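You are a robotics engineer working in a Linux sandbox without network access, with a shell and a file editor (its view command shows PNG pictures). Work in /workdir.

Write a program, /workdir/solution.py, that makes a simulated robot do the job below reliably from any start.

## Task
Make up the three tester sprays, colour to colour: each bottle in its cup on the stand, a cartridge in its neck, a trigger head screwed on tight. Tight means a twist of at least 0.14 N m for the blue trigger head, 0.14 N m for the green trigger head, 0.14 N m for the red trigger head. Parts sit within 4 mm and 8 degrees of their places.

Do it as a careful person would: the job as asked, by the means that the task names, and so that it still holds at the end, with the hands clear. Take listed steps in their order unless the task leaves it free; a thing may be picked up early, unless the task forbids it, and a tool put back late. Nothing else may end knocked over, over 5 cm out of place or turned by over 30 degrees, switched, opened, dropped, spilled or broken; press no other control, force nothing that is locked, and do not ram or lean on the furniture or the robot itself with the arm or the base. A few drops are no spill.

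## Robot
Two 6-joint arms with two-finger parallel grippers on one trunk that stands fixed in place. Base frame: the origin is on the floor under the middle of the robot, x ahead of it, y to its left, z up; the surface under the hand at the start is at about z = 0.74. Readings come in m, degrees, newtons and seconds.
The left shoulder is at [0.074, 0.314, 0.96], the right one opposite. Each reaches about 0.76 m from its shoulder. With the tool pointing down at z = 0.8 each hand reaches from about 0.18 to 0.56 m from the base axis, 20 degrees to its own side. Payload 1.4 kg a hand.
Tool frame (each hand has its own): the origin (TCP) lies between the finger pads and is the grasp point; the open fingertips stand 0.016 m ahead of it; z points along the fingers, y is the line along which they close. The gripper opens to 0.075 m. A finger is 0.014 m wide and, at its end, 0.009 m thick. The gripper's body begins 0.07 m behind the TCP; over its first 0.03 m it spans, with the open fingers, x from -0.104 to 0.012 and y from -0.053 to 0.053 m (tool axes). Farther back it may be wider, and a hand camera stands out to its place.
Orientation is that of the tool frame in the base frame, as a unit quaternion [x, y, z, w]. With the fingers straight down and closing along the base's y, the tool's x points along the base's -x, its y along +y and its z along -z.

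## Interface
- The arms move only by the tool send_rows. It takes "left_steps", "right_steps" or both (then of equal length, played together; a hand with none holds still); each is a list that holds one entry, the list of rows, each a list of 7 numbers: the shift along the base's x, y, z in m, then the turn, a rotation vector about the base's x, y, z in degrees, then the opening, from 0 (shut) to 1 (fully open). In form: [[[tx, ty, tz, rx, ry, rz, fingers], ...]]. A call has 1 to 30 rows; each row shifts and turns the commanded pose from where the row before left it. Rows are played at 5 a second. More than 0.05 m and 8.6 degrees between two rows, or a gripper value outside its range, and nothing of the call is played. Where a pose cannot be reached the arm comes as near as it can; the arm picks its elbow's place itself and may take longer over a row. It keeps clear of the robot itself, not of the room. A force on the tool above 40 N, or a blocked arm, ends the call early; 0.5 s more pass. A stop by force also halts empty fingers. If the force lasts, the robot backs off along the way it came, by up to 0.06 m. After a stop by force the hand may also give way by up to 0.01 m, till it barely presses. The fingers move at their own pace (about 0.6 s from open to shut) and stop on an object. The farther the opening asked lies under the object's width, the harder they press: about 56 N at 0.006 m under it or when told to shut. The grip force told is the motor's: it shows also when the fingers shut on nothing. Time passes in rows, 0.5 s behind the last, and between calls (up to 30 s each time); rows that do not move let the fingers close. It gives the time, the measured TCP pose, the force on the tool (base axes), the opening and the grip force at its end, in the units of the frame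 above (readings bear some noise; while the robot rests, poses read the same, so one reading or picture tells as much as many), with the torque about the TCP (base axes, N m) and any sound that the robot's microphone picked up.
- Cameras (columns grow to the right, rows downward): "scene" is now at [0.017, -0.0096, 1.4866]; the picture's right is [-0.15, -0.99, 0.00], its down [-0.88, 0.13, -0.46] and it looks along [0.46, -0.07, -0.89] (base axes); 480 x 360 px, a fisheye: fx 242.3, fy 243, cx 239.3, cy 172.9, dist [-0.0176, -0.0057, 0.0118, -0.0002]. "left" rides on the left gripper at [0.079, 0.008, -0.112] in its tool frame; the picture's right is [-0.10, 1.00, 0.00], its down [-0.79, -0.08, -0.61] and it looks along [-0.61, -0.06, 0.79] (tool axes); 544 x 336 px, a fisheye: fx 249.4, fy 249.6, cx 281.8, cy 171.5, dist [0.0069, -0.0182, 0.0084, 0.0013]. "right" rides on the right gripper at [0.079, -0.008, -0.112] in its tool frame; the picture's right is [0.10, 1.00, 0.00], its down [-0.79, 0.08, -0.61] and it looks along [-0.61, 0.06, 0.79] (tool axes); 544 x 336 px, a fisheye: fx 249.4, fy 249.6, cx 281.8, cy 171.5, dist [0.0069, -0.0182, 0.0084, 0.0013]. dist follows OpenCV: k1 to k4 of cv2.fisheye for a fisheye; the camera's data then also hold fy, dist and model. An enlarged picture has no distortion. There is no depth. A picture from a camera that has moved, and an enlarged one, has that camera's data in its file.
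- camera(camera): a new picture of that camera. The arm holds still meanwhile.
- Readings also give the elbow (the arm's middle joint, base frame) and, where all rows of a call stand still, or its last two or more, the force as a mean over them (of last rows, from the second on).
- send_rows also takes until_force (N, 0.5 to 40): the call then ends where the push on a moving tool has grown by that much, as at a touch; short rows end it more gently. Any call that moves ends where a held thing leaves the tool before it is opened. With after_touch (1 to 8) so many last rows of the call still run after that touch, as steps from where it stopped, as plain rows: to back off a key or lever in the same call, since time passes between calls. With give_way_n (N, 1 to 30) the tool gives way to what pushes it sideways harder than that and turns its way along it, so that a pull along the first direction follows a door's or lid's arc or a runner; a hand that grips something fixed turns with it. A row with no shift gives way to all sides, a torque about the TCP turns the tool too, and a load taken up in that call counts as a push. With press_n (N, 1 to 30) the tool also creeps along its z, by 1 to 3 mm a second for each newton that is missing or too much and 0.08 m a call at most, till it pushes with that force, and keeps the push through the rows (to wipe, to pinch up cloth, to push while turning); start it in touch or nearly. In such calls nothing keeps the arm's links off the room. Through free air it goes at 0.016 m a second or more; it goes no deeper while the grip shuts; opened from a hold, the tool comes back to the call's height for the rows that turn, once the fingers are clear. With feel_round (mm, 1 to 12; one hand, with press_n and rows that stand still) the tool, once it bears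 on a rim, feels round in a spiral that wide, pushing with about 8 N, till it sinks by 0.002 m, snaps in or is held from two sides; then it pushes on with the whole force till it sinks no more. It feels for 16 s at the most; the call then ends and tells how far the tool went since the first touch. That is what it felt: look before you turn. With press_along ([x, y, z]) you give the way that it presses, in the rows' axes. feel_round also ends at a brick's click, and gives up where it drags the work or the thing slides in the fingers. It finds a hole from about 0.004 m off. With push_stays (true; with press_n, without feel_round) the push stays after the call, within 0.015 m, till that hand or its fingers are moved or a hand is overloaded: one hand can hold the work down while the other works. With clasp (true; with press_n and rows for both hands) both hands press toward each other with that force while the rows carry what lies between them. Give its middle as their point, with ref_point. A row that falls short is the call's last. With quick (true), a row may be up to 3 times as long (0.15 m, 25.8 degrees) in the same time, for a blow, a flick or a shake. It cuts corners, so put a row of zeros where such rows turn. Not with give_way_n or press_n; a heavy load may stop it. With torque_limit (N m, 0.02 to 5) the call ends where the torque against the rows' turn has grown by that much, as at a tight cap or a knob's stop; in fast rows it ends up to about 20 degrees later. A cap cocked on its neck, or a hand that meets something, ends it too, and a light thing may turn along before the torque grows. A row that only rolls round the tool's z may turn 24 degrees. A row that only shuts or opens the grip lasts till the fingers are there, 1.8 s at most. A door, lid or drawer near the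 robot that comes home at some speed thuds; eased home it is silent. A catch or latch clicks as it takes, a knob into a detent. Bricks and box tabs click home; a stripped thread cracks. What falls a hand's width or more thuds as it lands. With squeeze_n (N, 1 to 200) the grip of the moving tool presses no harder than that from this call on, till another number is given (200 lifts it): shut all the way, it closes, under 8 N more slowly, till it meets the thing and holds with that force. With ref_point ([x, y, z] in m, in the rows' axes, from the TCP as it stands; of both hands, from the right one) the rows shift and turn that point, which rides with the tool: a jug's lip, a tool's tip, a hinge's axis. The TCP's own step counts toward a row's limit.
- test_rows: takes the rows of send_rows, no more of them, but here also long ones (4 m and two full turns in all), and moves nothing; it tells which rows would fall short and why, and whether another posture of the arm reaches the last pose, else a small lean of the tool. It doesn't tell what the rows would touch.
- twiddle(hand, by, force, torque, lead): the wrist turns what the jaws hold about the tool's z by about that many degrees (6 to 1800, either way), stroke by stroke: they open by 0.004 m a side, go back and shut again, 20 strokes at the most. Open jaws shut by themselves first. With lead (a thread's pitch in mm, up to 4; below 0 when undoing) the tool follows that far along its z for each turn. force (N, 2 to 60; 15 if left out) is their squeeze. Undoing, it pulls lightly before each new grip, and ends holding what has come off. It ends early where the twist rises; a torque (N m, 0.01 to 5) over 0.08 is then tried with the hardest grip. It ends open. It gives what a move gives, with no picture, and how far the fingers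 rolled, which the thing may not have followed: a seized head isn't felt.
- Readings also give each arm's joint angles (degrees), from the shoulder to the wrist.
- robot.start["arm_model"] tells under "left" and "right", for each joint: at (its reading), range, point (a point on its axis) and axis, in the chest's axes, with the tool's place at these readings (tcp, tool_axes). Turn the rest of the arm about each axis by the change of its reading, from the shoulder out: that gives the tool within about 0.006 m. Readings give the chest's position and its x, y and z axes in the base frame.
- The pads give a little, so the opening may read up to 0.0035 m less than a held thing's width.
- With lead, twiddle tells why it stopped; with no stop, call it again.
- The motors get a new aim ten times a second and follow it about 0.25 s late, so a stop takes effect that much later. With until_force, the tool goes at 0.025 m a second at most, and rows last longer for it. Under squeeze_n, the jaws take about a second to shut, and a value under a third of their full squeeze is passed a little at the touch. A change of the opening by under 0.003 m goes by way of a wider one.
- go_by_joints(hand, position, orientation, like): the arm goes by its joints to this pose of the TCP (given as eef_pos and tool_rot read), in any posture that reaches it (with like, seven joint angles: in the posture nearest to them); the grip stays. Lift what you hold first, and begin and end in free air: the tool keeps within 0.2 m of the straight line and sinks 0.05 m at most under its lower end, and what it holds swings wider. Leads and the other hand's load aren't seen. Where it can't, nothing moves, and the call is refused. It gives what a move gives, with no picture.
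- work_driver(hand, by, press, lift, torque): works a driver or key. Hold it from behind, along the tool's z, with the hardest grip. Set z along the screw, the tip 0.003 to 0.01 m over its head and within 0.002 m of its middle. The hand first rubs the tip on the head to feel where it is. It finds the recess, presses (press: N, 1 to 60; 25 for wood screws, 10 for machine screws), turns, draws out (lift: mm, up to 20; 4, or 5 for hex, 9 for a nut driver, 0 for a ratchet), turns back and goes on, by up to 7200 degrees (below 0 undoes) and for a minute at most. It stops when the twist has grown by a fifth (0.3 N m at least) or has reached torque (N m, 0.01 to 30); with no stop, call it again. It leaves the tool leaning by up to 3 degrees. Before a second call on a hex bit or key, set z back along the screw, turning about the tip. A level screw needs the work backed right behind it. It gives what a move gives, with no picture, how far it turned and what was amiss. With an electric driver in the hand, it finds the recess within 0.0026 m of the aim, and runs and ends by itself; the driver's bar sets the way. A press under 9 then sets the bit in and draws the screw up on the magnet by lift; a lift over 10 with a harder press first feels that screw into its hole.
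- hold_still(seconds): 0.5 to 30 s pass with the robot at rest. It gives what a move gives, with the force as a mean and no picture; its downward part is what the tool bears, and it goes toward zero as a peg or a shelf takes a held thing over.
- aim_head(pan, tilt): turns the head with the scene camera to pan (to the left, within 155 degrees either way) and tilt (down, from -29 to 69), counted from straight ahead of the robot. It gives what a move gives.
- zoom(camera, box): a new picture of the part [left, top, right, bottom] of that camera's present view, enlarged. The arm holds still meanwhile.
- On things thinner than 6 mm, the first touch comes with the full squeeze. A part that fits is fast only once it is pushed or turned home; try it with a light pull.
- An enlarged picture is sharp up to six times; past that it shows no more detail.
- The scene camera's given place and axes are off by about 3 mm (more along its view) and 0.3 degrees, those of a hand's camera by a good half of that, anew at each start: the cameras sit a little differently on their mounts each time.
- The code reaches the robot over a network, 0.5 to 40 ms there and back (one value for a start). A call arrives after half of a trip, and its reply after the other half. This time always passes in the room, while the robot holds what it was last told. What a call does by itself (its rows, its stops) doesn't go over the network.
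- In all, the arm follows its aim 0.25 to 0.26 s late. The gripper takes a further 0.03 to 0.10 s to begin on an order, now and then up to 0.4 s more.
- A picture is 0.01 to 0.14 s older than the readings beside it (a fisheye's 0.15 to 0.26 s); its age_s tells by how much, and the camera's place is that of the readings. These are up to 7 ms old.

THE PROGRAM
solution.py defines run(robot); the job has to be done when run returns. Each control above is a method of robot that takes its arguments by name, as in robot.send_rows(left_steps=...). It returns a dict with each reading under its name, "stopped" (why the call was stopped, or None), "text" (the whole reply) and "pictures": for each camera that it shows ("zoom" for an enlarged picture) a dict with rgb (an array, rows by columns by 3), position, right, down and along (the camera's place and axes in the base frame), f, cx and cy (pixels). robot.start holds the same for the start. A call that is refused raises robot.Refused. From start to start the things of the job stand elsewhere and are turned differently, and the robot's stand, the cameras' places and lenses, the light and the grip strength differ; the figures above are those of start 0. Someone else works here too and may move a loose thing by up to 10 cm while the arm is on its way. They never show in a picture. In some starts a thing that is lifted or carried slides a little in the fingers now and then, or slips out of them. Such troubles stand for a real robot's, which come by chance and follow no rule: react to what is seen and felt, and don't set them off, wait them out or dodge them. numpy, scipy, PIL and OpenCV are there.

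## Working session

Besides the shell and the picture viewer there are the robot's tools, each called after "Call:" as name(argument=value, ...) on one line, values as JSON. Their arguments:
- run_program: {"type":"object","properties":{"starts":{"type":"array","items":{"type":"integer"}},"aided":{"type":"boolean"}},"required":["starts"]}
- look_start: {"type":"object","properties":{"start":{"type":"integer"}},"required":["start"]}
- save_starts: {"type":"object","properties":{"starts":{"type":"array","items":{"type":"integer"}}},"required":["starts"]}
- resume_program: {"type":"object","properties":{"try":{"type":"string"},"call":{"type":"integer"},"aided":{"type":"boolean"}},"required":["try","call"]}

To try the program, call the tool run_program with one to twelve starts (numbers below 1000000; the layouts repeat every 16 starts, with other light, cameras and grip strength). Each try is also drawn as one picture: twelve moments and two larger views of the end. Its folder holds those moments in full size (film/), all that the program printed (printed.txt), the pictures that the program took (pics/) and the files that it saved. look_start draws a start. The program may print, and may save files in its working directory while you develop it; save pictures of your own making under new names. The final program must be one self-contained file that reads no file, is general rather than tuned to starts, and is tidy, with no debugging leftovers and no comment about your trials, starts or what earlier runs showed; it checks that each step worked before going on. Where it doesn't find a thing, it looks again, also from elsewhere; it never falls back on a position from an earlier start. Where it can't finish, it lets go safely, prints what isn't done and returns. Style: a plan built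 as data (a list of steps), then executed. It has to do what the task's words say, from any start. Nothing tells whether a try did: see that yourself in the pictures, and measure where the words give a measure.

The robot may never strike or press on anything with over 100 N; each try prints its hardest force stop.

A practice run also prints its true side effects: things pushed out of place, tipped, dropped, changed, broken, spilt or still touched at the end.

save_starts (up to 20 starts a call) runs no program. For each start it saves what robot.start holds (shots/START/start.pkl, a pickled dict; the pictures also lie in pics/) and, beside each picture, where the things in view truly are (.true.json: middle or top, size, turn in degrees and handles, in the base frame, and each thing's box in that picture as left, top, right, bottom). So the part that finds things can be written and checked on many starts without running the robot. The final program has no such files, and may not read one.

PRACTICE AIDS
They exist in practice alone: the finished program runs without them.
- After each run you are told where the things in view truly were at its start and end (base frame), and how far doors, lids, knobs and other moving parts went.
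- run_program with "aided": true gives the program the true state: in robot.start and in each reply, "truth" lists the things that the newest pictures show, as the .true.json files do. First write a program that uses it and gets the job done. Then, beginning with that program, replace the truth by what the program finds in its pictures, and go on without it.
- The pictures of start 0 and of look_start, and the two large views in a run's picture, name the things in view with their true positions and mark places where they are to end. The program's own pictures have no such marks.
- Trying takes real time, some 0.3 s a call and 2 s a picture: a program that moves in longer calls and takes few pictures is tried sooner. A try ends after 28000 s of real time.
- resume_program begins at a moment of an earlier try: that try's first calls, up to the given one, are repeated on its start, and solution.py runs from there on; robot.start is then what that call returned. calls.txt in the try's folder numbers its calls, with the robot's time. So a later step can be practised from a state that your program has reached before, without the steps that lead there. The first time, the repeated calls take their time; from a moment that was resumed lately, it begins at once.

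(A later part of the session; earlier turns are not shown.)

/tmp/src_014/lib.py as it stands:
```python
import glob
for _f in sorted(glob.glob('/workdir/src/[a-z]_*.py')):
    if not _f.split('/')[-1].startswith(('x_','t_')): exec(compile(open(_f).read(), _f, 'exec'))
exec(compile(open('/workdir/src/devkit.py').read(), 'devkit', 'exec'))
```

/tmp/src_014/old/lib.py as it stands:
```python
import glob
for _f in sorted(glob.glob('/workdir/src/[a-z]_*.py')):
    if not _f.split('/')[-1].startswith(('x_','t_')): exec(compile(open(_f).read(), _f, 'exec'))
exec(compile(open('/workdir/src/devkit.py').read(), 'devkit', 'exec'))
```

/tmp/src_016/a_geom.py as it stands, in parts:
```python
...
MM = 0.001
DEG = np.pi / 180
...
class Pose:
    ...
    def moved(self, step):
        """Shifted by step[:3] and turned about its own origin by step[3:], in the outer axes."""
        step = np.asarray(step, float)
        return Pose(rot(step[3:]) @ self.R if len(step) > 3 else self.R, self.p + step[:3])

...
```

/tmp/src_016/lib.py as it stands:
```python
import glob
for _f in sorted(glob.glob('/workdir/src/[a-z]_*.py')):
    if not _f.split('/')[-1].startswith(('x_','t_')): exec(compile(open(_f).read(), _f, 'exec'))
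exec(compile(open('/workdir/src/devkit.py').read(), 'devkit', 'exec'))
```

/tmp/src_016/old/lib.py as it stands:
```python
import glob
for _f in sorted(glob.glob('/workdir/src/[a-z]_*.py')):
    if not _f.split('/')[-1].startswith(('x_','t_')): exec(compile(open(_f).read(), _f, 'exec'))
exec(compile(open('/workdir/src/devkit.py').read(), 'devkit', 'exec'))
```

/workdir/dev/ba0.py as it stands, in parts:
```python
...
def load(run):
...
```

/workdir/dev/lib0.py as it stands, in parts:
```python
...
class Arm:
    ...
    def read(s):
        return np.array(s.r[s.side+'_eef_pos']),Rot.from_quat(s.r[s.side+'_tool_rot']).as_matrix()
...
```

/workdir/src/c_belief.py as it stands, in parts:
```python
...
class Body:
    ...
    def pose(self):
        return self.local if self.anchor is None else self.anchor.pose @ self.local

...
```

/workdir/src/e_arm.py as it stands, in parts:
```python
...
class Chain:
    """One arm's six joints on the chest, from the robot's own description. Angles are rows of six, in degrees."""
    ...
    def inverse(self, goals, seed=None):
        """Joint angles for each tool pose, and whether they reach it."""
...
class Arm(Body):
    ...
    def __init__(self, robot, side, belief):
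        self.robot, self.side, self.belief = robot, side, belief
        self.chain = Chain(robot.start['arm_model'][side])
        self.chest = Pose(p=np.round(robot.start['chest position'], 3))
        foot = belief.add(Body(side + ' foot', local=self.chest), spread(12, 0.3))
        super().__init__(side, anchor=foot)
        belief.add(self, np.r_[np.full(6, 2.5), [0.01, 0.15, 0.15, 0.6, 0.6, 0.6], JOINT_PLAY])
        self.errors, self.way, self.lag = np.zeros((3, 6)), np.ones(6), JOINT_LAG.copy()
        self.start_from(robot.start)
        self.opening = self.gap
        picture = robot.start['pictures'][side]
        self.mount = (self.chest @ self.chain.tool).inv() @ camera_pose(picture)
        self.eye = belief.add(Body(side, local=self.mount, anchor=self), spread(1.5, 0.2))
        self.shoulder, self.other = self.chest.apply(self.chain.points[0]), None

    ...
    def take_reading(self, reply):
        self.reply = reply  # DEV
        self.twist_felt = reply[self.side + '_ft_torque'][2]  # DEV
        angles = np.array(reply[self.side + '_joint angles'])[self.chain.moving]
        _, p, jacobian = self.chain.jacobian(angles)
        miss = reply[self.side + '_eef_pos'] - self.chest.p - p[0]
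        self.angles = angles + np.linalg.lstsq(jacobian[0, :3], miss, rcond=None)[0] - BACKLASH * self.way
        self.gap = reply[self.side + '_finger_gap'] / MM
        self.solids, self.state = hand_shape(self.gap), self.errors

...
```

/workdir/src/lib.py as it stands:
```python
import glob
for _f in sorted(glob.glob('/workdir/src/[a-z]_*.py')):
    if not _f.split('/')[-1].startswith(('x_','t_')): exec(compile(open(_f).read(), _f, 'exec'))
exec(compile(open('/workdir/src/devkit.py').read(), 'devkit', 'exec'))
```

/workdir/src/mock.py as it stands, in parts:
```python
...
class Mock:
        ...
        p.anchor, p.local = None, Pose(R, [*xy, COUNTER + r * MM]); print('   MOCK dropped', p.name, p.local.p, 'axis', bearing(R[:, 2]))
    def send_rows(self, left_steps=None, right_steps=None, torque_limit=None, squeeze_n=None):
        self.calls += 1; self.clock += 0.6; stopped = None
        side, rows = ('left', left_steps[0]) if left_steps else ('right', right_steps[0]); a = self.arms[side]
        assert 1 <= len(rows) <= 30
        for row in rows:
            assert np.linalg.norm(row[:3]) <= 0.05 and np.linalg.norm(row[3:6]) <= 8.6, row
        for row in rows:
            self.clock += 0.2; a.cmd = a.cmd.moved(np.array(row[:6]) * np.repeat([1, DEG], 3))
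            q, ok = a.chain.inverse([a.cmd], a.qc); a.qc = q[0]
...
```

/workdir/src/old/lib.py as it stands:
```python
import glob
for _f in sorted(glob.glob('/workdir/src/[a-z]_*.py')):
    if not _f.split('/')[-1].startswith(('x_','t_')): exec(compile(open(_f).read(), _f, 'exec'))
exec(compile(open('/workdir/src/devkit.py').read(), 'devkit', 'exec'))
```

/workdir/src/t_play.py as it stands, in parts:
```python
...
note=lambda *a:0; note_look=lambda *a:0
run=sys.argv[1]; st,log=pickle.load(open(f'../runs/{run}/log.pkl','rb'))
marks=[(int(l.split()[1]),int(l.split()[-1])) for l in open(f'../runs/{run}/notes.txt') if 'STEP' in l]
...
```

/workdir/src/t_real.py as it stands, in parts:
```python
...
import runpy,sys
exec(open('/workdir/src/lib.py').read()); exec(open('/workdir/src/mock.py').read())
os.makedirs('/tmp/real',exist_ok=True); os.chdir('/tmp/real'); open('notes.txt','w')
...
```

Call:
run_program(starts=[1000,1001,1002,1003,1004,1005,1006,1007,1008,1009,1010,1011], aided=true)

```text
start 1000: the program ran to its end; ended at 701 s after 363 calls; force stops 0; side effects: none; picture: runs/019_start1000/film.png
truly, at the start (base frame, m): tester stand middle [0.449, 0.03, 0.76], turned -78.0 degrees; blue tester bottle middle [0.455, 0.353, 0.816], turned -92.0 degrees; blue cartridge middle [0.542, 0.263, 0.774], turned -92.0 degrees; green tester bottle middle [0.545, 0.351, 0.816], turned -92.0 degrees; green cartridge middle [0.362, 0.268, 0.774], turned -92.0 degrees; red tester bottle middle [0.365, 0.356, 0.816], turned -92.0 degrees; red cartridge middle [0.452, 0.265, 0.774], turned -92.0 degrees; blue trigger head middle [0.535, -0.27, 0.836], turned -2.0 degrees; green trigger head middle [0.445, -0.267, 0.836], turned -2.0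 degrees; red trigger head middle [0.355, -0.265, 0.836], turned -2.0 degrees; sprayer board middle [0.446, -0.256, 0.796], turned -92.0 degrees; blue dishcloth middle [0.381, -0.602, 0.753]; shelf divider middle [0.36, 0.547, 0.775], turned 0.0 degrees; yellow tray middle [0.58, -0.602, 0.752], turned -90.0 degrees; shelf divider middle [0.41, 0.547, 0.775], turned 0.0 degrees; shelf divider middle [0.46, 0.547, 0.775], turned 0.0 degrees
truly, at the end (base frame, m): tester stand middle [0.449, 0.03, 0.76], turned -78.0 degrees; blue tester bottle middle [0.428, 0.146, 0.817], turned -82.0 degrees; blue cartridge middle [0.427, 0.146, 0.869], turned -100.0 degrees; green tester bottle middle [0.454, 0.031, 0.817], turned -82.0 degrees; green cartridge middle [0.452, 0.031, 0.869], turned -121.0 degrees; red tester bottle middle [0.479, -0.084, 0.817], turned -82.0 degrees; red cartridge middle [0.479, -0.084, 0.869], turned -172.0 degrees; blue trigger head middle [0.434, 0.156, 0.855], turned 150.0 degrees; green trigger head middle [0.46, 0.041, 0.855], turned 147.0 degrees; red trigger head middle [0.469, -0.079, 0.855], turned -120.0 degrees; sprayer board middle [0.446, -0.255, 0.796], turned -92.0 degrees; bottle board middle [0.452, 0.317, 0.756], turned -92.0 degrees; shelf divider middle [0.36, 0.547, 0.775], turned 0.0 degrees; shelf divider middle [0.41, 0.547, 0.775], turned 0.0 degrees; shelf divider middle [0.46, 0.547, 0.775], turned 0.0 degrees; divider holder middle [0.46, 0.547, 0.75], turned -90.0 degrees
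All three sprays are made up.
real time 1768 {'send_rows': 836, 'camera': 176, 'zoom': 107} cpu 222

start 1001: the program ran to its end; ended at 819 s after 397 calls; force stops 0; side effects: none; picture: runs/019_start1001/film.png
truly, at the start (base frame, m): tester stand middle [0.424, 0.042, 0.76], turned -98.0 degrees; blue tester bottle middle [0.46, 0.353, 0.816], turned -90.0 degrees; blue cartridge middle [0.55, 0.265, 0.774], turned -90.0 degrees; green tester bottle middle [0.55, 0.353, 0.816], turned -90.0 degrees; green cartridge middle [0.37, 0.265, 0.774], turned -90.0 degrees; red tester bottle middle [0.37, 0.353, 0.816], turned -90.0 degrees; red cartridge middle [0.46, 0.265, 0.774], turned -90.0 degrees; blue trigger head middle [0.545, -0.25, 0.836], turned 6.0 degrees; green trigger head middle [0.455, -0.26, 0.836], turned 6.0 degrees; red trigger head middle [0.366, -0.269, 0.836], turned 6.0 degrees; sprayer board middle [0.454, -0.248, 0.796], turned -84.0 degrees; blue dishcloth middle [0.381, -0.602, 0.753]; yellow tray middle [0.58, -0.602, 0.752], turned -90.0 degrees; bottle board middle [0.46, 0.315, 0.756], turned -90.0 degrees; shelf divider middle [0.36, 0.547, 0.775], turned 0.0 degrees; shelf divider middle [0.41, 0.547, 0.775], turned 0.0 degrees
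truly, at the end (base frame, m): tester stand middle [0.424, 0.042, 0.76], turned -98.0 degrees; blue tester bottle middle [0.446, 0.158, 0.817], turned -103.0 degrees; blue cartridge middle [0.446, 0.159, 0.869], turned -111.0 degrees; green tester bottle middle [0.429, 0.041, 0.817], turned -103.0 degrees; green cartridge middle [0.428, 0.042, 0.869], turned -122.0 degrees; red tester bottle middle [0.412, -0.075, 0.817], turned -103.0 degrees; red cartridge middle [0.412, -0.074, 0.869], turned -77.0 degrees; blue trigger head middle [0.438, 0.15, 0.855], turned -45.0 degrees; green trigger head middle [0.434, 0.052, 0.855], turned 154.0 degrees; red trigger head middle [0.402, -0.071, 0.855], turned -113.0 degrees; sprayer board middle [0.453, -0.248, 0.796], turned -84.0 degrees; bottle board middle [0.459, 0.317, 0.756], turned -90.0 degrees; shelf divider middle [0.36, 0.547, 0.775], turned 0.0 degrees; shelf divider middle [0.41, 0.547, 0.775], turned 0.0 degrees; shelf divider middle [0.46, 0.547, 0.775], turned 0.0 degrees; divider holder middle [0.46, 0.547, 0.75], turned -90.0 degrees
All three sprays are made up.
real time 2068 {'send_rows': 967, 'camera': 198, 'zoom': 120} cpu 295

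start 1002: the program ran to its end; ended at 1126 s after 639 calls; force stops 0; side effects: none; picture: runs/019_start1002/film.png
truly, at the start (base frame, m): tester stand middle [0.463, 0.027, 0.76], turned -98.0 degrees; blue tester bottle middle [0.46, 0.353, 0.816], turned -90.0 degrees; blue cartridge middle [0.55, 0.265, 0.774], turned -90.0 degrees; green tester bottle middle [0.55, 0.353, 0.816], turned -90.0 degrees; green cartridge middle [0.37, 0.265, 0.774], turned -90.0 degrees; red tester bottle middle [0.37, 0.353, 0.816], turned -90.0 degrees; red cartridge middle [0.46, 0.265, 0.774], turned -90.0 degrees; blue trigger head middle [0.533, -0.27, 0.836], turned 22.0 degrees; green trigger head middle [0.449, -0.303, 0.836], turned 22.0 degrees; red trigger head middle [0.369, -0.337, 0.836], turned 23.0 degrees; blue dishcloth middle [0.381, -0.602, 0.753]; sprayer board middle [0.445, -0.293, 0.796], turned -68.0 degrees; yellow tray middle [0.58, -0.602, 0.752], turned -90.0 degrees; shelf divider middle [0.36, 0.547, 0.775], turned 0.0 degrees; shelf divider middle [0.41, 0.547, 0.775], turned 0.0 degrees; bath cleaner card middle [0.294, 0.724, 0.778], turned -90.0 degrees
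truly, at the end (base frame, m): tester stand middle [0.463, 0.027, 0.76], turned -98.0 degrees; blue tester bottle middle [0.295, 0.301, 0.76], turned -148.0 degrees; blue cartridge middle [0.603, 0.241, 0.774], turned -86.0 degrees; green tester bottle middle [0.468, 0.026, 0.817], turned -103.0 degrees; green cartridge middle [0.424, 0.228, 0.774], turned -85.0 degrees; red tester bottle middle [0.45, -0.09, 0.817], turned -99.0 degrees; red cartridge middle [0.512, 0.235, 0.774], turned -86.0 degrees; blue trigger head middle [0.532, -0.27, 0.836], turned 22.0 degrees; green trigger head middle [0.467, 0.015, 0.855], turned -3.0 degrees; red trigger head middle [0.368, -0.337, 0.836], turned 23.0 degrees; sprayer board middle [0.445, -0.293, 0.796], turned -68.0 degrees; bottle board middle [0.51, 0.284, 0.756], turned -86.0 degrees; shelf divider middle [0.36, 0.547, 0.775], turned 0.0 degrees; shelf divider middle [0.41, 0.547, 0.775], turned 0.0 degrees; shelf divider middle [0.46, 0.547, 0.775], turned 0.0 degrees; divider holder middle [0.46, 0.547, 0.75], turned -90.0 degrees
transfer: the green bottle does not go into the green cup
transfer: the left arm stopped in row 2 (left hand): the held thing left the tool; the commanded pose is now the measured one
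recover: the blue bottle is not to be seen
recover: the blue bottle is not to be seen
recover: the blue bottle is not to be seen
transfer: the red cartridge is not seen where it should be
transfer: the fingers do not get down around the red cartridge
transfer: the fingers do not get down around the red cartridge
transfer: the board is not seen where it should be
transfer: the green cartridge is not seen where it should be
transfer: the green cartridge is not seen where it should be
transfer: the stand is not seen where it should be
Not done: blue bottle in its cup, red cartridge in its bottle, blue cartridge in its bottle, blue head on its bottle, blue head tight, red head on its bottle, red head tight
real time 3302 {'send_rows': 1108, 'camera': 274, 'zoom': 835} cpu 544

start 1003: the program ran to its end; ended at 846 s after 411 calls; force stops 0; side effects: none; picture: runs/019_start1003/film.png
truly, at the start (base frame, m): tester stand middle [0.437, 0.025, 0.76], turned -89.0 degrees; blue tester bottle middle [0.46, 0.353, 0.816], turned -90.0 degrees; blue cartridge middle [0.55, 0.265, 0.774], turned -90.0 degrees; green tester bottle middle [0.55, 0.353, 0.816], turned -90.0 degrees; green cartridge middle [0.37, 0.265, 0.774], turned -90.0 degrees; red tester bottle middle [0.37, 0.353, 0.816], turned -90.0 degrees; red cartridge middle [0.46, 0.265, 0.774], turned -90.0 degrees; blue trigger head middle [0.537, -0.285, 0.836], turned -9.0 degrees; green trigger head middle [0.448, -0.27, 0.836], turned -9.0 degrees; red trigger head middle [0.359, -0.255, 0.836], turned -9.0 degrees; sprayer board middle [0.45, -0.259, 0.796], turned -99.0 degrees; blue dishcloth middle [0.381, -0.602, 0.753]; shelf divider middle [0.36, 0.547, 0.775],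 turned 0.0 degrees; yellow tray middle [0.58, -0.602, 0.752], turned -90.0 degrees; shelf divider middle [0.41, 0.547, 0.775], turned 0.0 degrees; bath cleaner card middle [0.294, 0.724, 0.778], turned -90.0 degrees
truly, at the end (base frame, m): tester stand middle [0.437, 0.025, 0.76], turned -89.0 degrees; blue tester bottle middle [0.44, 0.144, 0.817], turned -94.0 degrees; blue cartridge middle [0.44, 0.143, 0.869], turned -124.0 degrees; green tester bottle middle [0.442, 0.025, 0.817], turned -94.0 degrees; green cartridge middle [0.442, 0.025, 0.869], turned -120.0 degrees; red tester bottle middle [0.443, -0.092, 0.817], turned -94.0 degrees; red cartridge middle [0.443, -0.092, 0.869], turned 164.0 degrees; blue trigger head middle [0.448, 0.152, 0.855], turned 136.0 degrees; green trigger head middle [0.449, 0.033, 0.855], turned 137.0 degrees; red trigger head middle [0.449, -0.083, 0.855], turned 151.0 degrees; sprayer board middle [0.45, -0.259, 0.796], turned -100.0 degrees; bottle board middle [0.457, 0.316, 0.756], turned -90.0 degrees; shelf divider middle [0.36, 0.547, 0.775], turned 0.0 degrees; shelf divider middle [0.41, 0.547, 0.775], turned 0.0 degrees; shelf divider middle [0.46, 0.547, 0.775], turned 0.0 degrees; divider holder middle [0.46, 0.547, 0.75], turned -90.0 degrees
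All three sprays are made up.
real time 2224 {'send_rows': 1069, 'camera': 203, 'zoom': 127} cpu 306

start 1004: the program ran to its end; ended at 1114 s after 548 calls; force stops 0; side effects: none; picture: runs/019_start1004/film.png
truly, at the start (base frame, m): tester stand middle [0.464, 0.002, 0.76], turned -81.0 degrees; blue tester bottle middle [0.46, 0.353, 0.816], turned -90.0 degrees; blue cartridge middle [0.55, 0.265, 0.774], turned -90.0 degrees; green tester bottle middle [0.55, 0.353, 0.816], turned -90.0 degrees; green cartridge middle [0.37, 0.265, 0.774], turned -90.0 degrees; red tester bottle middle [0.37, 0.353, 0.816], turned -90.0 degrees; red cartridge middle [0.46, 0.265, 0.774], turned -90.0 degrees; blue trigger head middle [0.533, -0.324, 0.836], turned -16.0 degrees; green trigger head middle [0.446, -0.3, 0.836], turned -16.0 degrees; red trigger head middle [0.359, -0.275, 0.836], turned -16.0 degrees; sprayer board middle [0.449, -0.289, 0.796], turned -106.0 degrees; blue dishcloth middle [0.381, -0.602, 0.753]; shelf divider middle [0.36, 0.547, 0.775], turned 0.0 degrees; yellow tray middle [0.58, -0.602, 0.752], turned -90.0 degrees; shelf divider middle [0.41, 0.547, 0.775], turned 0.0 degrees; shelf divider middle [0.46, 0.547, 0.775], turned 0.0 degrees
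truly, at the end (base frame, m): tester stand middle [0.464, 0.002, 0.76], turned -81.0 degrees; blue tester bottle middle [0.45, 0.12, 0.817], turned -85.0 degrees; blue cartridge middle [0.449, 0.121, 0.869], turned -113.0 degrees; green tester bottle middle [0.468, 0.003, 0.817], turned -86.0 degrees; green cartridge middle [0.469, 0.002, 0.869], turned -117.0 degrees; red tester bottle middle [0.365, 0.352, 0.819], turned -83.0 degrees; red cartridge middle [0.458, 0.265, 0.774], turned -90.0 degrees; blue trigger head middle [0.455, 0.13, 0.855], turned 156.0 degrees; green trigger head middle [0.475, 0.012, 0.855], turned 142.0 degrees; red trigger head middle [0.359, -0.275, 0.836], turned -16.0 degrees; sprayer board middle [0.449, -0.289, 0.796], turned -106.0 degrees; bottle board middle [0.458, 0.315, 0.756], turned -90.0 degrees; shelf divider middle [0.36, 0.547, 0.775], turned 0.0 degrees; shelf divider middle [0.41, 0.547, 0.775], turned 0.0 degrees; shelf divider middle [0.46, 0.547, 0.775], turned 0.0 degrees; divider holder middle [0.46, 0.547, 0.75], turned -90.0 degrees
transfer: the red bottle does not go into the red cup
transfer: the red bottle does not go into the red cup
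transfer: the red bottle does not go into the red cup
transfer: the red bottle does not go into the red cup
Not done: red bottle in its cup, red cartridge in its bottle, red head on its bottle, red head tight
real time 2926 {'send_rows': 1288, 'camera': 257, 'zoom': 290} cpu 513

start 1005: the program ran to its end; ended at 1309 s after 647 calls; force stops 0; side effects: none; picture: runs/019_start1005/film.png
truly, at the start (base frame, m): tester stand middle [0.439, 0.041, 0.76], turned -86.0 degrees; blue tester bottle middle [0.46, 0.353, 0.816], turned -90.0 degrees; blue cartridge middle [0.55, 0.265, 0.774], turned -90.0 degrees; green tester bottle middle [0.55, 0.353, 0.816], turned -90.0 degrees; green cartridge middle [0.37, 0.265, 0.774], turned -90.0 degrees; red tester bottle middle [0.37, 0.353, 0.816], turned -90.0 degrees; red cartridge middle [0.46, 0.265, 0.774], turned -90.0 degrees; blue trigger head middle [0.527, -0.264, 0.836], turned 3.0 degrees; green trigger head middle [0.437, -0.269, 0.836], turned 3.0 degrees; red trigger head middle [0.348, -0.273, 0.836], turned 3.0 degrees; sprayer board middle [0.437, -0.257, 0.796], turned -87.0 degrees; blue dishcloth middle [0.381, -0.602, 0.753]; shelf divider middle [0.36, 0.547, 0.775], turned 0.0 degrees; yellow tray middle [0.58, -0.602, 0.752], turned -90.0 degrees; shelf divider middle [0.41, 0.547, 0.775], turned 0.0 degrees; bath cleaner card middle [0.294, 0.724, 0.778], turned -90.0 degrees
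truly, at the end (base frame, m): tester stand middle [0.439, 0.041, 0.76], turned -86.0 degrees; blue tester bottle middle [0.436, 0.158, 0.817], turned -86.0 degrees; blue cartridge middle [0.367, 0.361, 0.774], turned -91.0 degrees; green tester bottle middle [0.444, 0.042, 0.817], turned -91.0 degrees; green cartridge middle [0.443, 0.041, 0.869], turned -117.0 degrees; red tester bottle middle [0.451, -0.076, 0.817], turned -91.0 degrees; red cartridge middle [0.451, -0.076, 0.869], turned -163.0 degrees; blue trigger head middle [0.528, -0.263, 0.836], turned 3.0 degrees; green trigger head middle [0.449, 0.051, 0.855], turned 150.0 degrees; red trigger head middle [0.441, -0.072, 0.855], turned -109.0 degrees; sprayer board middle [0.437, -0.256, 0.796], turned -87.0 degrees; bottle board middle [0.458, 0.316, 0.756], turned -90.0 degrees; shelf divider middle [0.36, 0.547, 0.775], turned 0.0 degrees; shelf divider middle [0.41, 0.547, 0.775], turned 0.0 degrees; shelf divider middle [0.46, 0.547, 0.775], turned 0.0 degrees; divider holder middle [0.46, 0.547, 0.75], turned -90.0 degrees
transfer: the blue cartridge does not go into the blue bottle
transfer: the blue cartridge does not go into the blue bottle
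transfer: the blue cartridge does not go into the blue bottle
transfer: the blue cartridge does not go into the blue bottle
Not done: blue cartridge in its bottle, blue head on its bottle, blue head tight
real time 3255 {'send_rows': 1492, 'camera': 281, 'zoom': 321} cpu 607

start 1006: the program ran to its end; ended at 740 s after 360 calls; force stops 0; side effects: none; picture: runs/019_start1006/film.png
truly, at the start (base frame, m): tester stand middle [0.449, -0.005, 0.76], turned -84.0 degrees; blue tester bottle middle [0.46, 0.353, 0.816], turned -90.0 degrees; blue cartridge middle [0.55, 0.265, 0.774], turned -90.0 degrees; green tester bottle middle [0.55, 0.353, 0.816], turned -90.0 degrees; green cartridge middle [0.37, 0.265, 0.774], turned -90.0 degrees; red tester bottle middle [0.37, 0.353, 0.816], turned -90.0 degrees; red cartridge middle [0.46, 0.265, 0.774], turned -90.0 degrees; blue trigger head middle [0.528, -0.335, 0.836], turned -15.0 degrees; green trigger head middle [0.441, -0.311, 0.836], turned -15.0 degrees; red trigger head middle [0.355, -0.287, 0.836], turned -15.0 degrees; sprayer board middle [0.444, -0.3, 0.796], turned -105.0 degrees; shelf divider middle [0.36, 0.547, 0.775], turned 0.0 degrees; shelf divider middle [0.41, 0.547, 0.775], turned 0.0 degrees; bath cleaner card middle [0.294, 0.724, 0.778], turned -90.0 degrees; shelf divider middle [0.46, 0.547, 0.775], turned 0.0 degrees; tester leaflet middle [0.736, 0.069, 0.873], turned -93.0 degrees
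truly, at the end (base frame, m): tester stand middle [0.448, -0.005, 0.76], turned -84.0 degrees; blue tester bottle middle [0.441, 0.113, 0.817], turned -89.0 degrees; blue cartridge middle [0.44, 0.113, 0.869], turned -119.0 degrees; green tester bottle middle [0.453, -0.004, 0.817], turned -89.0 degrees; green cartridge middle [0.453, -0.005, 0.869], turned -113.0 degrees; red tester bottle middle [0.466, -0.122, 0.817], turned -89.0 degrees; red cartridge middle [0.465, -0.122, 0.869], turned -78.0 degrees; blue trigger head middle [0.446, 0.123, 0.855], turned 152.0 degrees; green trigger head middle [0.462, 0.003, 0.855], turned 134.0 degrees; red trigger head middle [0.473, -0.113, 0.855], turned 140.0 degrees; sprayer board middle [0.445, -0.3, 0.796], turned -105.0 degrees; bottle board middle [0.46, 0.316, 0.756], turned -90.0 degrees; shelf divider middle [0.36, 0.547, 0.775], turned 0.0 degrees; shelf divider middle [0.41, 0.547, 0.775], turned 0.0 degrees; shelf divider middle [0.46, 0.547, 0.775], turned 0.0 degrees; divider holder middle [0.46, 0.547, 0.75], turned -90.0 degrees
All three sprays are made up.
real time 1879 {'send_rows': 907, 'camera': 181, 'zoom': 105} cpu 250

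start 1007: the program ran to its end; ended at 818 s after 406 calls; force stops 0; side effects: none; picture: runs/019_start1007/film.png
truly, at the start (base frame, m): tester stand middle [0.442, 0.008, 0.76], turned -76.0 degrees; blue tester bottle middle [0.442, 0.354, 0.816], turned -92.0 degrees; blue cartridge middle [0.528, 0.262, 0.774], turned -92.0 degrees; green tester bottle middle [0.532, 0.35, 0.816], turned -92.0 degrees; green cartridge middle [0.349, 0.27, 0.774], turned -92.0 degrees; red tester bottle middle [0.352, 0.358, 0.816], turned -92.0 degrees; red cartridge middle [0.438, 0.266, 0.774], turned -92.0 degrees; blue trigger head middle [0.531, -0.293, 0.836], turned -11.0 degrees; green trigger head middle [0.443, -0.276, 0.836], turned -11.0 degrees; red trigger head middle [0.354, -0.259, 0.836], turned -11.0 degrees; sprayer board middle [0.445, -0.265, 0.796], turned -101.0 degrees; blue dishcloth middle [0.381, -0.602, 0.753]; shelf divider middle [0.36, 0.547, 0.775], turned 0.0 degrees; yellow tray middle [0.58, -0.602, 0.752], turned -90.0 degrees; shelf divider middle [0.41, 0.547, 0.775], turned 0.0 degrees; bath cleaner card middle [0.294, 0.724, 0.778], turned -90.0 degrees
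truly, at the end (base frame, m): tester stand middle [0.442, 0.008, 0.76], turned -76.0 degrees; blue tester bottle middle [0.419, 0.124, 0.817], turned -81.0 degrees; blue cartridge middle [0.417, 0.125, 0.869], turned -121.0 degrees; green tester bottle middle [0.447, 0.009, 0.817], turned -81.0 degrees; green cartridge middle [0.446, 0.009, 0.869], turned -140.0 degrees; red tester bottle middle [0.475, -0.105, 0.817], turned -81.0 degrees; red cartridge middle [0.475, -0.105, 0.869], turned -169.0 degrees; blue trigger head middle [0.424, 0.134, 0.855], turned 152.0 degrees; green trigger head middle [0.452, 0.019, 0.855], turned 151.0 degrees; red trigger head middle [0.484, -0.099, 0.855], turned 125.0 degrees; sprayer board middle [0.446, -0.266, 0.796], turned -101.0 degrees; bottle board middle [0.439, 0.316, 0.756], turned -92.0 degrees; shelf divider middle [0.36, 0.547, 0.775], turned 0.0 degrees; shelf divider middle [0.41, 0.547, 0.775], turned 0.0 degrees; shelf divider middle [0.46, 0.547, 0.775], turned 0.0 degrees; divider holder middle [0.46, 0.547, 0.75], turned -90.0 degrees
All three sprays are made up.
real time 2186 {'send_rows': 1068, 'camera': 198, 'zoom': 129} cpu 299

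start 1008: the program ran to its end; ended at 728 s after 359 calls; force stops 0; side effects: none; picture: runs/019_start1008/film.png
truly, at the start (base frame, m): tester stand middle [0.421, 0.043, 0.76], turned -101.0 degrees; blue tester bottle middle [0.46, 0.353, 0.816], turned -90.0 degrees; blue cartridge middle [0.55, 0.265, 0.774], turned -90.0 degrees; green tester bottle middle [0.55, 0.353, 0.816], turned -90.0 degrees; green cartridge middle [0.37, 0.265, 0.774], turned -90.0 degrees; red tester bottle middle [0.37, 0.353, 0.816], turned -90.0 degrees; red cartridge middle [0.46, 0.265, 0.774], turned -90.0 degrees; blue trigger head middle [0.552, -0.302, 0.836], turned 5.0 degrees; green trigger head middle [0.462, -0.309, 0.836], turned 5.0 degrees; red trigger head middle [0.373, -0.316, 0.836], turned 5.0 degrees; sprayer board middle [0.461, -0.298, 0.796], turned -85.0 degrees; shelf divider middle [0.36, 0.547, 0.775], turned 0.0 degrees; shelf divider middle [0.41, 0.547, 0.775], turned 0.0 degrees; shelf divider middle [0.46, 0.547, 0.775], turned 0.0 degrees; bath cleaner card middle [0.294, 0.724, 0.778], turned -90.0 degrees; divider holder middle [0.46, 0.547, 0.75], turned -90.0 degrees
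truly, at the end (base frame, m): tester stand middle [0.421, 0.043, 0.76], turned -101.0 degrees; blue tester bottle middle [0.449, 0.158, 0.817], turned -106.0 degrees; blue cartridge middle [0.449, 0.159, 0.869], turned -119.0 degrees; green tester bottle middle [0.426, 0.042, 0.817], turned -106.0 degrees; green cartridge middle [0.426, 0.043, 0.869], turned -131.0 degrees; red tester bottle middle [0.402, -0.073, 0.817], turned -106.0 degrees; red cartridge middle [0.402, -0.073, 0.869], turned -55.0 degrees; blue trigger head middle [0.441, 0.15, 0.855], turned -46.0 degrees; green trigger head middle [0.416, 0.048, 0.855], turned -118.0 degrees; red trigger head middle [0.393, -0.08, 0.855], turned -56.0 degrees; sprayer board middle [0.462, -0.298, 0.796], turned -85.0 degrees; bottle board middle [0.46, 0.315, 0.756], turned -90.0 degrees; shelf divider middle [0.36, 0.547, 0.775], turned 0.0 degrees; shelf divider middle [0.41, 0.547, 0.775], turned 0.0 degrees; shelf divider middle [0.46, 0.547, 0.775], turned 0.0 degrees; divider holder middle [0.46, 0.547, 0.75], turned -90.0 degrees
All three sprays are made up.
real time 1833 {'send_rows': 867, 'camera': 189, 'zoom': 116} cpu 228

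start 1009: the program ran to its end; ended at 826 s after 413 calls; force stops 0; side effects: none; picture: runs/019_start1009/film.png
truly, at the start (base frame, m): tester stand middle [0.451, -0.002, 0.76], turned -81.0 degrees; blue tester bottle middle [0.449, 0.354, 0.816], turned -96.0 degrees; blue cartridge middle [0.53, 0.257, 0.774], turned -96.0 degrees; green tester bottle middle [0.539, 0.345, 0.816], turned -96.0 degrees; green cartridge middle [0.351, 0.275, 0.774], turned -96.0 degrees; red tester bottle middle [0.36, 0.363, 0.816], turned -96.0 degrees; red cartridge middle [0.441, 0.266, 0.774], turned -96.0 degrees; blue trigger head middle [0.526, -0.287, 0.836], turned 2.0 degrees; green trigger head middle [0.436, -0.29, 0.836], turned 2.0 degrees; red trigger head middle [0.346, -0.293, 0.836], turned 2.0 degrees; sprayer board middle [0.436, -0.279, 0.796], turned -88.0 degrees; blue dishcloth middle [0.381, -0.602, 0.753]; shelf divider middle [0.36, 0.547, 0.775], turned 0.0 degrees; yellow tray middle [0.58, -0.602, 0.752], turned -90.0 degrees; shelf divider middle [0.41, 0.547, 0.775], turned 0.0 degrees; bath cleaner card middle [0.294, 0.724, 0.778], turned -90.0 degrees
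truly, at the end (base frame, m): tester stand middle [0.451, -0.002, 0.76], turned -81.0 degrees; blue tester bottle middle [0.437, 0.115, 0.817], turned -85.0 degrees; blue cartridge middle [0.437, 0.115, 0.869], turned -124.0 degrees; green tester bottle middle [0.456, -0.001, 0.817], turned -86.0 degrees; green cartridge middle [0.455, -0.001, 0.869], turned -138.0 degrees; red tester bottle middle [0.475, -0.117, 0.817], turned -85.0 degrees; red cartridge middle [0.476, -0.118, 0.869], turned -83.0 degrees; blue trigger head middle [0.445, 0.123, 0.855], turned 136.0 degrees; green trigger head middle [0.461, 0.009, 0.855], turned 155.0 degrees; red trigger head middle [0.465, -0.113, 0.855], turned -115.0 degrees; sprayer board middle [0.436, -0.259, 0.796], turned -95.0 degrees; bottle board middle [0.447, 0.317, 0.756], turned -96.0 degrees; shelf divider middle [0.36, 0.547, 0.775], turned 0.0 degrees; shelf divider middle [0.41, 0.547, 0.775], turned 0.0 degrees; shelf divider middle [0.46, 0.547, 0.775], turned 0.0 degrees; divider holder middle [0.46, 0.547, 0.75], turned -90.0 degrees
All three sprays are made up.
real time 2074 {'send_rows': 972, 'camera': 198, 'zoom': 116} cpu 291

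start 1010: the program ran to its end; ended at 824 s after 412 calls; force stops 0; side effects: none; picture: runs/019_start1010/film.png
truly, at the start (base frame, m): tester stand middle [0.452, 0.046, 0.76], turned -93.0 degrees; blue tester bottle middle [0.464, 0.353, 0.816], turned -91.0 degrees; blue cartridge middle [0.553, 0.264, 0.774], turned -91.0 degrees; green tester bottle middle [0.554, 0.352, 0.816], turned -91.0 degrees; green cartridge middle [0.373, 0.267, 0.774], turned -91.0 degrees; red tester bottle middle [0.374, 0.355, 0.816], turned -91.0 degrees; red cartridge middle [0.463, 0.265, 0.774], turned -91.0 degrees; blue trigger head middle [0.537, -0.262, 0.836], turned -10.0 degrees; green trigger head middle [0.448, -0.247, 0.836], turned -10.0 degrees; red trigger head middle [0.359, -0.232, 0.836], turned -10.0 degrees; sprayer board middle [0.45, -0.236, 0.796], turned -100.0 degrees; blue dishcloth middle [0.381, -0.602, 0.753]; shelf divider middle [0.36, 0.547, 0.775], turned 0.0 degrees; yellow tray middle [0.58, -0.602, 0.752], turned -90.0 degrees; shelf divider middle [0.41, 0.547, 0.775], turned 0.0 degrees; bath cleaner card middle [0.294, 0.724, 0.778], turned -90.0 degrees
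truly, at the end (base frame, m): tester stand middle [0.452, 0.046, 0.76], turned -93.0 degrees; blue tester bottle middle [0.464, 0.164, 0.817], turned -98.0 degrees; blue cartridge middle [0.464, 0.165, 0.869], turned -116.0 degrees; green tester bottle middle [0.457, 0.046, 0.817], turned -98.0 degrees; green cartridge middle [0.457, 0.047, 0.869], turned -117.0 degrees; red tester bottle middle [0.451, -0.072, 0.817], turned -98.0 degrees; red cartridge middle [0.451, -0.072, 0.869], turned -57.0 degrees; blue trigger head middle [0.471, 0.173, 0.855], turned 142.0 degrees; green trigger head middle [0.465, 0.054, 0.855], turned 133.0 degrees; red trigger head middle [0.458, -0.063, 0.855], turned 140.0 degrees; sprayer board middle [0.45, -0.236, 0.796], turned -100.0 degrees; bottle board middle [0.462, 0.316, 0.756], turned -91.0 degrees; shelf divider middle [0.36, 0.547, 0.775], turned 0.0 degrees; shelf divider middle [0.41, 0.547, 0.775], turned 0.0 degrees; shelf divider middle [0.46, 0.547, 0.775], turned 0.0 degrees; divider holder middle [0.46, 0.547, 0.75], turned -90.0 degrees
All three sprays are made up.
real time 2067 {'send_rows': 943, 'camera': 198, 'zoom': 121} cpu 290

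start 1011: the program ran to its end; ended at 864 s after 408 calls; force stops 0; side effects: none; picture: runs/019_start1011/film.png
truly, at the start (base frame, m): tester stand middle [0.451, 0.027, 0.76], turned -114.0 degrees; blue tester bottle middle [0.46, 0.353, 0.816], turned -90.0 degrees; blue cartridge middle [0.55, 0.265, 0.774], turned -90.0 degrees; green tester bottle middle [0.55, 0.353, 0.816], turned -90.0 degrees; green cartridge middle [0.37, 0.265, 0.774], turned -90.0 degrees; red tester bottle middle [0.37, 0.353, 0.816], turned -90.0 degrees; red cartridge middle [0.46, 0.265, 0.774], turned -90.0 degrees; blue trigger head middle [0.545, -0.297, 0.836], turned 5.0 degrees; green trigger head middle [0.456, -0.305, 0.836], turned 5.0 degrees; red trigger head middle [0.366, -0.314, 0.836], turned 5.0 degrees; sprayer board middle [0.455, -0.294, 0.796], turned -85.0 degrees; shelf divider middle [0.36, 0.547, 0.775], turned 0.0 degrees; tester leaflet middle [0.741, -0.02, 0.873], turned -84.0 degrees; shelf divider middle [0.41, 0.547, 0.775], turned 0.0 degrees; bath cleaner card middle [0.294, 0.724, 0.778], turned -90.0 degrees; shelf divider middle [0.46, 0.547, 0.775], turned 0.0 degrees
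truly, at the end (base frame, m): tester stand middle [0.451, 0.027, 0.76], turned -114.0 degrees; blue tester bottle middle [0.504, 0.132, 0.817], turned -119.0 degrees; blue cartridge middle [0.504, 0.133, 0.869], turned -91.0 degrees; green tester bottle middle [0.455, 0.025, 0.817], turned -119.0 degrees; green cartridge middle [0.456, 0.025, 0.869], turned -114.0 degrees; red tester bottle middle [0.407, -0.083, 0.817], turned -119.0 degrees; red cartridge middle [0.406, -0.082, 0.869], turned -126.0 degrees; blue trigger head middle [0.495, 0.126, 0.855], turned -57.0 degrees; green trigger head middle [0.447, 0.017, 0.855], turned -47.0 degrees; red trigger head middle [0.397, -0.088, 0.855], turned -58.0 degrees; sprayer board middle [0.454, -0.294, 0.796], turned -85.0 degrees; bottle board middle [0.456, 0.317, 0.756], turned -90.0 degrees; shelf divider middle [0.36, 0.547, 0.775], turned 0.0 degrees; shelf divider middle [0.41, 0.547, 0.775], turned 0.0 degrees; shelf divider middle [0.46, 0.547, 0.775], turned 0.0 degrees; divider holder middle [0.46, 0.547, 0.75], turned -90.0 degrees
All three sprays are made up.
real time 2208 {'send_rows': 1075, 'camera': 196, 'zoom': 121} cpu 320
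```

```bash
cd /workdir/runs; f(){ grep -v "creep\|look \|confirm" $1/notes.txt | awk "/STEP $2 /{f=1} /STEP $3 /{f=0} f" | cut -c5-150; }; echo 1002; f 019_start1002 1 3 | head -64; echo 1009; grep "MOVED\|STEP" 019_start1009/notes.txt | cut -c5-150 | grep -B1 "MOVED spray"
```

```text
1002
STEP 1 transfer green bottle clock 75.8 call 45
grip green bottle left [ 23.01 -10.    35.  ]
part moved by [ 0.41  0.81  0.86 -0.06  0.03 -0.28] [-2.5  3.3 -0.1] dyaw 0 lean 0.1/0
part moved by [-0.99  1.75  0.37 -0.24 -0.22 -0.1 ] [-2.5  3.5 -0.1] dyaw 0 lean 0.1/0
at grip [ 0.13 -0.29 -1.68  0.42  3.57 -1.  ]
gap 25.1 [ 0.13 -0.39 -1.48  0.42  3.56 -1.01] 58.4 [-2.5  3.5 -0.1] dyaw 0 lean 0.1/0
MOVED blue tester bottle [0.46, 0.353, 0.816] -90.0 -> [0.457, 0.353, 0.816] -90.0
slid [ 1.97  0.09 -0.66 -0.09  0.08 -0.1 ] gap 25.1 [-2.7  4.5  0.8] dyaw -0 lean 3.0/3
slid [-0.68  0.12  0.32 -0.17 -0.26 -0.11] gap 25.1 [-1.9  2.5  0.5] dyaw 0 lean 4.5/5
miss [ 4.98 -0.4  -7.09] lean 4.5 sd [0.28 0.32 0.31]
slid [-0.37  0.18  0.33 -0.14 -0.24 -0.07] gap 25.1 [-3.   3.8 -1. ] dyaw -0 lean 4.8/5
miss [ 0.45 -0.1  -7.65] lean 4.8 sd [0.26 0.29 0.3 ]
slid [ 0.08  0.11 -0.   -0.1  -0.   -0.07] gap 25.1 [-3.5  3.7 -0.7] dyaw 1 lean 5.1/6
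miss [ 1.64 -0.18 -8.26] lean 5.1 sd [0.27 0.28 0.29]
slid [-0.4   0.09  0.23 -0.09 -0.21 -0.08] gap 25.1 [-3.1  3.5  0.1] dyaw 1 lean 4.6/5
miss [ 1.79 -0.42 -8.58] lean 4.6 sd [0.25 0.26 0.28]
sink 18.7 [ 0.39 -0.93  0.58  0.8   1.2   0.03] [-5.8, 5.1, -2.8] [-4.2  3.4  0.3] dyaw 1 lean 6.0/7
sink -1.5 [ 0.58 -0.99  9.94  0.95  1.26  0.05] [1.6, 0.0, 2.8] [-4.1  3.5 -0.6] dyaw 1 lean 6.2/7
sink 46.7 [ 0.92 -0.53  7.95  1.28  1.49  0.05] [-3.4, 2.3, -4.0] [-2.   3.3 -0.3] dyaw 1 lean 6.6/7
route 97 -4
PLAY
slid [-0.11  0.07 -0.02 -0.03 -0.03  0.01] gap 25.1 [-3.4  4.6  0.1] dyaw 0 lean 1.0/2
PLAY
slid [ 0.55  0.03 -0.16 -0.03  0.3  -0.02] gap 25.1 [-3.3  3.4 -0.5] dyaw 1 lean 4.5/5
miss [ -4.85   3.72 -10.16] lean 4.5 sd [0.24 0.26 0.31]
slid [-0.58  0.05  0.4  -0.04 -0.24 -0.03] gap 25.1 [-2.6  3.7 -0.2] dyaw -0 lean 4.8/5
miss [ 2.55 -0.78 -7.84] lean 4.8 sd [0.26 0.26 0.29]
slid [ 0.02  0.06 -0.04 -0.05 -0.   -0.02] gap 25.1 [-2.9  3.3  0. ] dyaw -0 lean 4.9/6
miss [ 2.09 -0.14 -5.58] lean 4.9 sd [0.24 0.25 0.28]
slid [ 0.03  0.04 -0.   -0.03  0.02 -0.01] gap 25.1 [-2.7  3.6  0.4] dyaw -0 lean 4.4/5
miss [ 0.72 -0.36 -7.25] lean 4.4 sd [0.25 0.25 0.28]
sink 18.7 [ 0.46 -0.02  4.22  0.56  0.81  0.03] [-4.6, 2.6, -0.5] [-3.4  3.  -0.1] dyaw -0 lean 5.4/6
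sink -1.5 [ 1.94 -1.06 10.96  0.81  1.19  0.02] [1.4, -0.1, 2.7] [-3.3  3.3 -0.5] dyaw -0 lean 5.9/6
sink 46.7 [0.83 0.67 6.38 1.3  1.98 0.03] [-3.3, 1.6, -3.8] [-1.4  2.6 -0.9] dyaw -0 lean 6.8/8
route 79 -3
PLAY
slid [ 0.06  0.04 -0.11 -0.02  0.04  0.01] gap 25.1 [-3.2  4.6 -0. ] dyaw -0 lean 1.4/2
PLAY
slid [ 0.77  0.02 -0.33 -0.02  0.39 -0.02] gap 25.1 [-3.6  3.8 -1.2] dyaw -0 lean 4.5/5
miss [-4.24  2.96 -8.84] lean 4.5 sd [0.27 0.25 0.3 ]
slid [-0.67  0.04  0.31 -0.03 -0.31 -0.01] gap 25.1 [-2.6  3.   0.4] dyaw -0 lean 4.2/5
miss [ 2.2  -0.86 -3.33] lean 4.2 sd [0.25 0.25 0.29]
slid [-0.13  0.03  0.12 -0.03 -0.08 -0.02] gap 25.1 [-2.2  3.4 -0.3] dyaw -0 lean 3.6/4
miss [ 1.22 -0.06 -1.05] lean 3.6 sd [0.25 0.25 0.29]
slid [ 0.03  0.04  0.05 -0.03  0.01 -0.01] gap 25.1 [-2.3  3.3 -0.4] dyaw -0 lean 4.0/5
miss [ 0.73  0.23 -4.14] lean 4.0 sd [0.25 0.24 0.28]
sink 18.7 [ 0.54 -0.08  4.61  0.68  0.98  0.02] [-3.2, 0.1, 0.3] [-3.   3.8 -0.7] dyaw -0 lean 5.1/6
sink -1.5 [ 1.26 -0.99 11.42  0.54  0.96 -0.03] [0.4, -1.6, 2.7] [-3.2  3.8 -1.1] dyaw -0 lean 5.1/6
sink 46.7 [1.21 0.28 9.95 0.97 1.64 0.  ] [-3.6, 1.5, -3.7] [-1.   2.5 -0.3] dyaw -0 lean 5.9/7
TROUBLE transfer the green bottle does not go into the green cup
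! left hand out of reach, approached as far as the arm can: row 8 (row 8: joint 4 at its end (1 is at the shoulder); short by 0.009 m and 0.0 degr
try stand [458.56  32.35 740.19] yaw -98 match 0.79 [-4.4  5.4  0.6] dyaw -0 lean 0.0/0
try stand [457.5   33.73 740.  ] yaw -98 match 0.79 [-5.5  6.7  0.4] dyaw -0 lean 0.0/0
try stand [449.1   31.67 740.  ] yaw 82 match 0.47 [-13.9   4.7   0.4] dyaw 180 lean 0.0/0
try board [454.9  319.22 739.95] yaw -90 match 0.89 
try board [453.56 319.19 740.  ] yaw -90 match 0.88 
try board [453.63 316.73 740.  ] yaw 91 match 0.45 
try board [ 479.   -321.96  740.  ] yaw -47 match 0.19 
try rack [ 441.52 -288.22  739.87] yaw -68 match 0.97 [-3.5  4.8 -0.1] dyaw -0 lean 0.0/0
try rack [ 441.67 -287.42  740.  ] yaw -68 match 0.99 [-3.3  5.6  0. ] dyaw -0 lean 0.0/0
try rack [ 441.6  -287.38  740.  ] yaw 112 match 0.65 [-3.4  5.6  0. ] dyaw 180 lean 0.0/0
try rack [ 445.74 -293.01  740.  ] yaw 112 match 0.68 [ 0.7 -0.   0. ] dyaw 180 lean 0.0/0
moved by [ 1.85 -0.38  1.24 -0.33 -0.42 -0.1 ]
moved by [ 0.24  2.64 -1.85  0.47  0.5   0.77]
1009
STEP 10 transfer red head clock 659.4 call 344
MOVED sprayer board [0.434, -0.279, 0.796] -88.0 -> [0.436, -0.26, 0.796] -95.0
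```

```bash
cd /workdir/src; cat > t_log.py <<'E'
exec(open('/workdir/src/lib.py').read())
run,a,b=sys.argv[1],int(sys.argv[2]),int(sys.argv[3])
st,log=pickle.load(open(f'../runs/{run}/log.pkl','rb'))
ch={s:Chain(st['arm_model'][s]) for s in ('left','right')}; cmd={}
print(ch['left'].limits)
def reset(r):
    for s in ch: q=np.array(r[s+'_joint angles'])[ch[s].moving]; cmd[s]=[ch[s].pose(q),q]
reset(st)
for i,(n,kw,r) in enumerate(log[:b]):
    if n!='send_rows': continue
    s='left' if 'left_steps' in kw else 'right'
    for w in np.array(kw[s+'_steps'][0]):
        cmd[s][0]=cmd[s][0].moved(w[:6]*np.repeat([1,DEG],3)); cmd[s][1]=ch[s].inverse([cmd[s][0]],cmd[s][1])[0][0]
    q=np.array(r[s+'_joint angles'])[ch[s].moving]
    if i>=a: print(i,s[0],len(kw[s+'_steps'][0]),q.round(1),(cmd[s][1]-q).round(1),r[s+'_force'],'%.0f'%(r[s+'_finger_gap']/MM),[l[:110] for l in r['text'].split('\n') if l and not l.startswith(('clock','left_','right_','chest','head','truth'))][:1] or '')
    if r['stopped']: reset(r)
E
python3 t_log.py 019_start1002 45 72
```

```text
[[-148.  -88.    2.  -88.    2. -118.]
 [ 173.  118.  175.   88.  178.  118.]]
45 r 3 [-16.6 -14.1 108.2  76.   49.9 -75.9] [-0.7  0.8 -1.2  1.4 -1.1 -1.7] [-2.4, 3.4, -3.9] 75 ["right joints allow a turn about the tool's z of: [210.0, -40.0]"]
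46 l 17 [ -7.8  33.3  78.6  40.3  81.5 -15.1] [-0.6 -0.8  3.1 -3.6 -2.3 -0.2] [-8.7, -1.8, -2.4] 52 ["left joints allow a turn about the tool's z of: [100.0, -140.0]"]
48 l 4 [ -7.8  34.7  82.6  35.   81.4 -15.3] [-0.7 -0.6  5.2 -6.8 -2.2  0.1] [-0.1, -0.6, 2.1] 52 ["left joints allow a turn about the tool's z of: [100.0, -140.0]"]
50 l 3 [ -7.9  35.5  83.   33.4  81.4 -15.4] [-0.7 -0.9  5.8 -7.2 -2.1  0.2] [1.0, 0.1, 3.0] 52 ["left joints allow a turn about the tool's z of: [100.0, -140.0]"]
51 l 2 [ -7.9  36.1  82.4  34.1  80.8 -15.4] [-0.9 -0.8  3.4 -4.2 -2.4  0.2] [-7.6, -2.3, -1.4] 52 ["left joints allow a turn about the tool's z of: [100.0, -140.0]"]
52 l 1 [ -7.9  36.1  82.4  34.1  80.8 -15.4] [-0.9 -0.8  3.4 -4.2 -2.4  0.2] [-6.2, -1.2, 1.0] 25 ["left joints allow a turn about the tool's z of: [100.0, -140.0]"]
53 l 5 [ -7.9  32.9  76.7  42.3  80.5 -14.7] [-1.1 -4.2  3.2 -3.9 -2.4  1.8] [-0.2, -1.5, -4.8] 25 ["left joints allow a turn about the tool's z of: [100.0, -130.0]"]
54 l 18 [34.9 43.5 32.7 78.9 97.9 13.9] [ 0.2 -5.4 11.9 -7.8  1.7  1. ] [-5.4, 5.3, -3.4] 25 ["left joints allow a turn about the tool's z of: [130.0, -100.0]"]
57 l 11 [34.4 36.2 71.1 47.7 97.8 13.7] [ 0.6 -1.4  6.5 -7.6  1.7  1.1] [0.9, 1.3, 2.3] 25 ["left joints allow a turn about the tool's z of: [130.0, -100.0]"]
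58 l 2 [34.5 37.7 70.  47.9 97.8 13.7] [ 0.7 -1.7  4.2 -5.2  2.   1.3] [-7.3, 6.4, -3.0] 25 ["left joints allow a turn about the tool's z of: [130.0, -100.0]"]
59 l 2 [34.9 39.3 67.7 48.6 98.5 14.2] [ 0.6 -1.9  4.8 -4.8  1.7  1.1] [-7.9, 6.6, -2.4] 25 ["left joints allow a turn about the tool's z of: [130.0, -100.0]"]
60 l 2 [34.9 40.6 65.6 50.1 98.5 14.1] [ 0.6 -1.7  4.6 -4.8  1.9  1.2] [-7.8, 6.8, -2.5] 25 ["left joints allow a turn about the tool's z of: [130.0, -100.0]"]
61 l 2 [34.9 42.3 62.7 52.1 98.9 14.4] [ 0.7 -2.   5.4 -5.2  1.8  1. ] [-8.4, 6.7, -3.0] 25 ["left joints allow a turn about the tool's z of: [130.0, -100.0]"]
64 l 6 [34.3 36.3 71.5 47.5 97.  13.3] [ 0.7 -1.5  6.6 -7.5  2.   1.3] [1.6, 0.1, 2.0] 25 ["left joints allow a turn about the tool's z of: [130.0, -100.0]"]
65 l 2 [34.7 37.6 70.  47.7 97.8 13.8] [ 0.6 -1.6  4.3 -4.5  1.7  1.1] [-6.0, 6.1, -3.1] 25 ["left joints allow a turn about the tool's z of: [130.0, -100.0]"]
66 l 2 [34.7 39.  67.9 49.  97.9 13.8] [ 0.7 -1.7  4.6 -4.7  1.8  1.1] [-6.3, 5.9, -2.5] 25 ["left joints allow a turn about the tool's z of: [130.0, -100.0]"]
67 l 2 [35.  40.5 65.4 50.8 98.2 13.8] [ 0.6 -1.8  5.  -5.1  1.7  1.2] [-6.3, 5.8, -3.2] 25 ["left joints allow a turn about the tool's z of: [130.0, -100.0]"]
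68 l 2 [35.  42.  63.1 52.3 98.3 14.1] [ 0.6 -1.7  4.8 -4.7  1.8  1. ] [-8.4, 6.3, -2.2] 25 ["left joints allow a turn about the tool's z of: [130.0, -100.0]"]
71 l 6 [34.4 36.6 71.1 48.1 97.2 13.4] [ 0.5 -1.6  6.5 -7.8  1.6  1. ] [0.7, 1.0, 1.3] 25 ["left joints allow a turn about the tool's z of: [130.0, -100.0]"]
```

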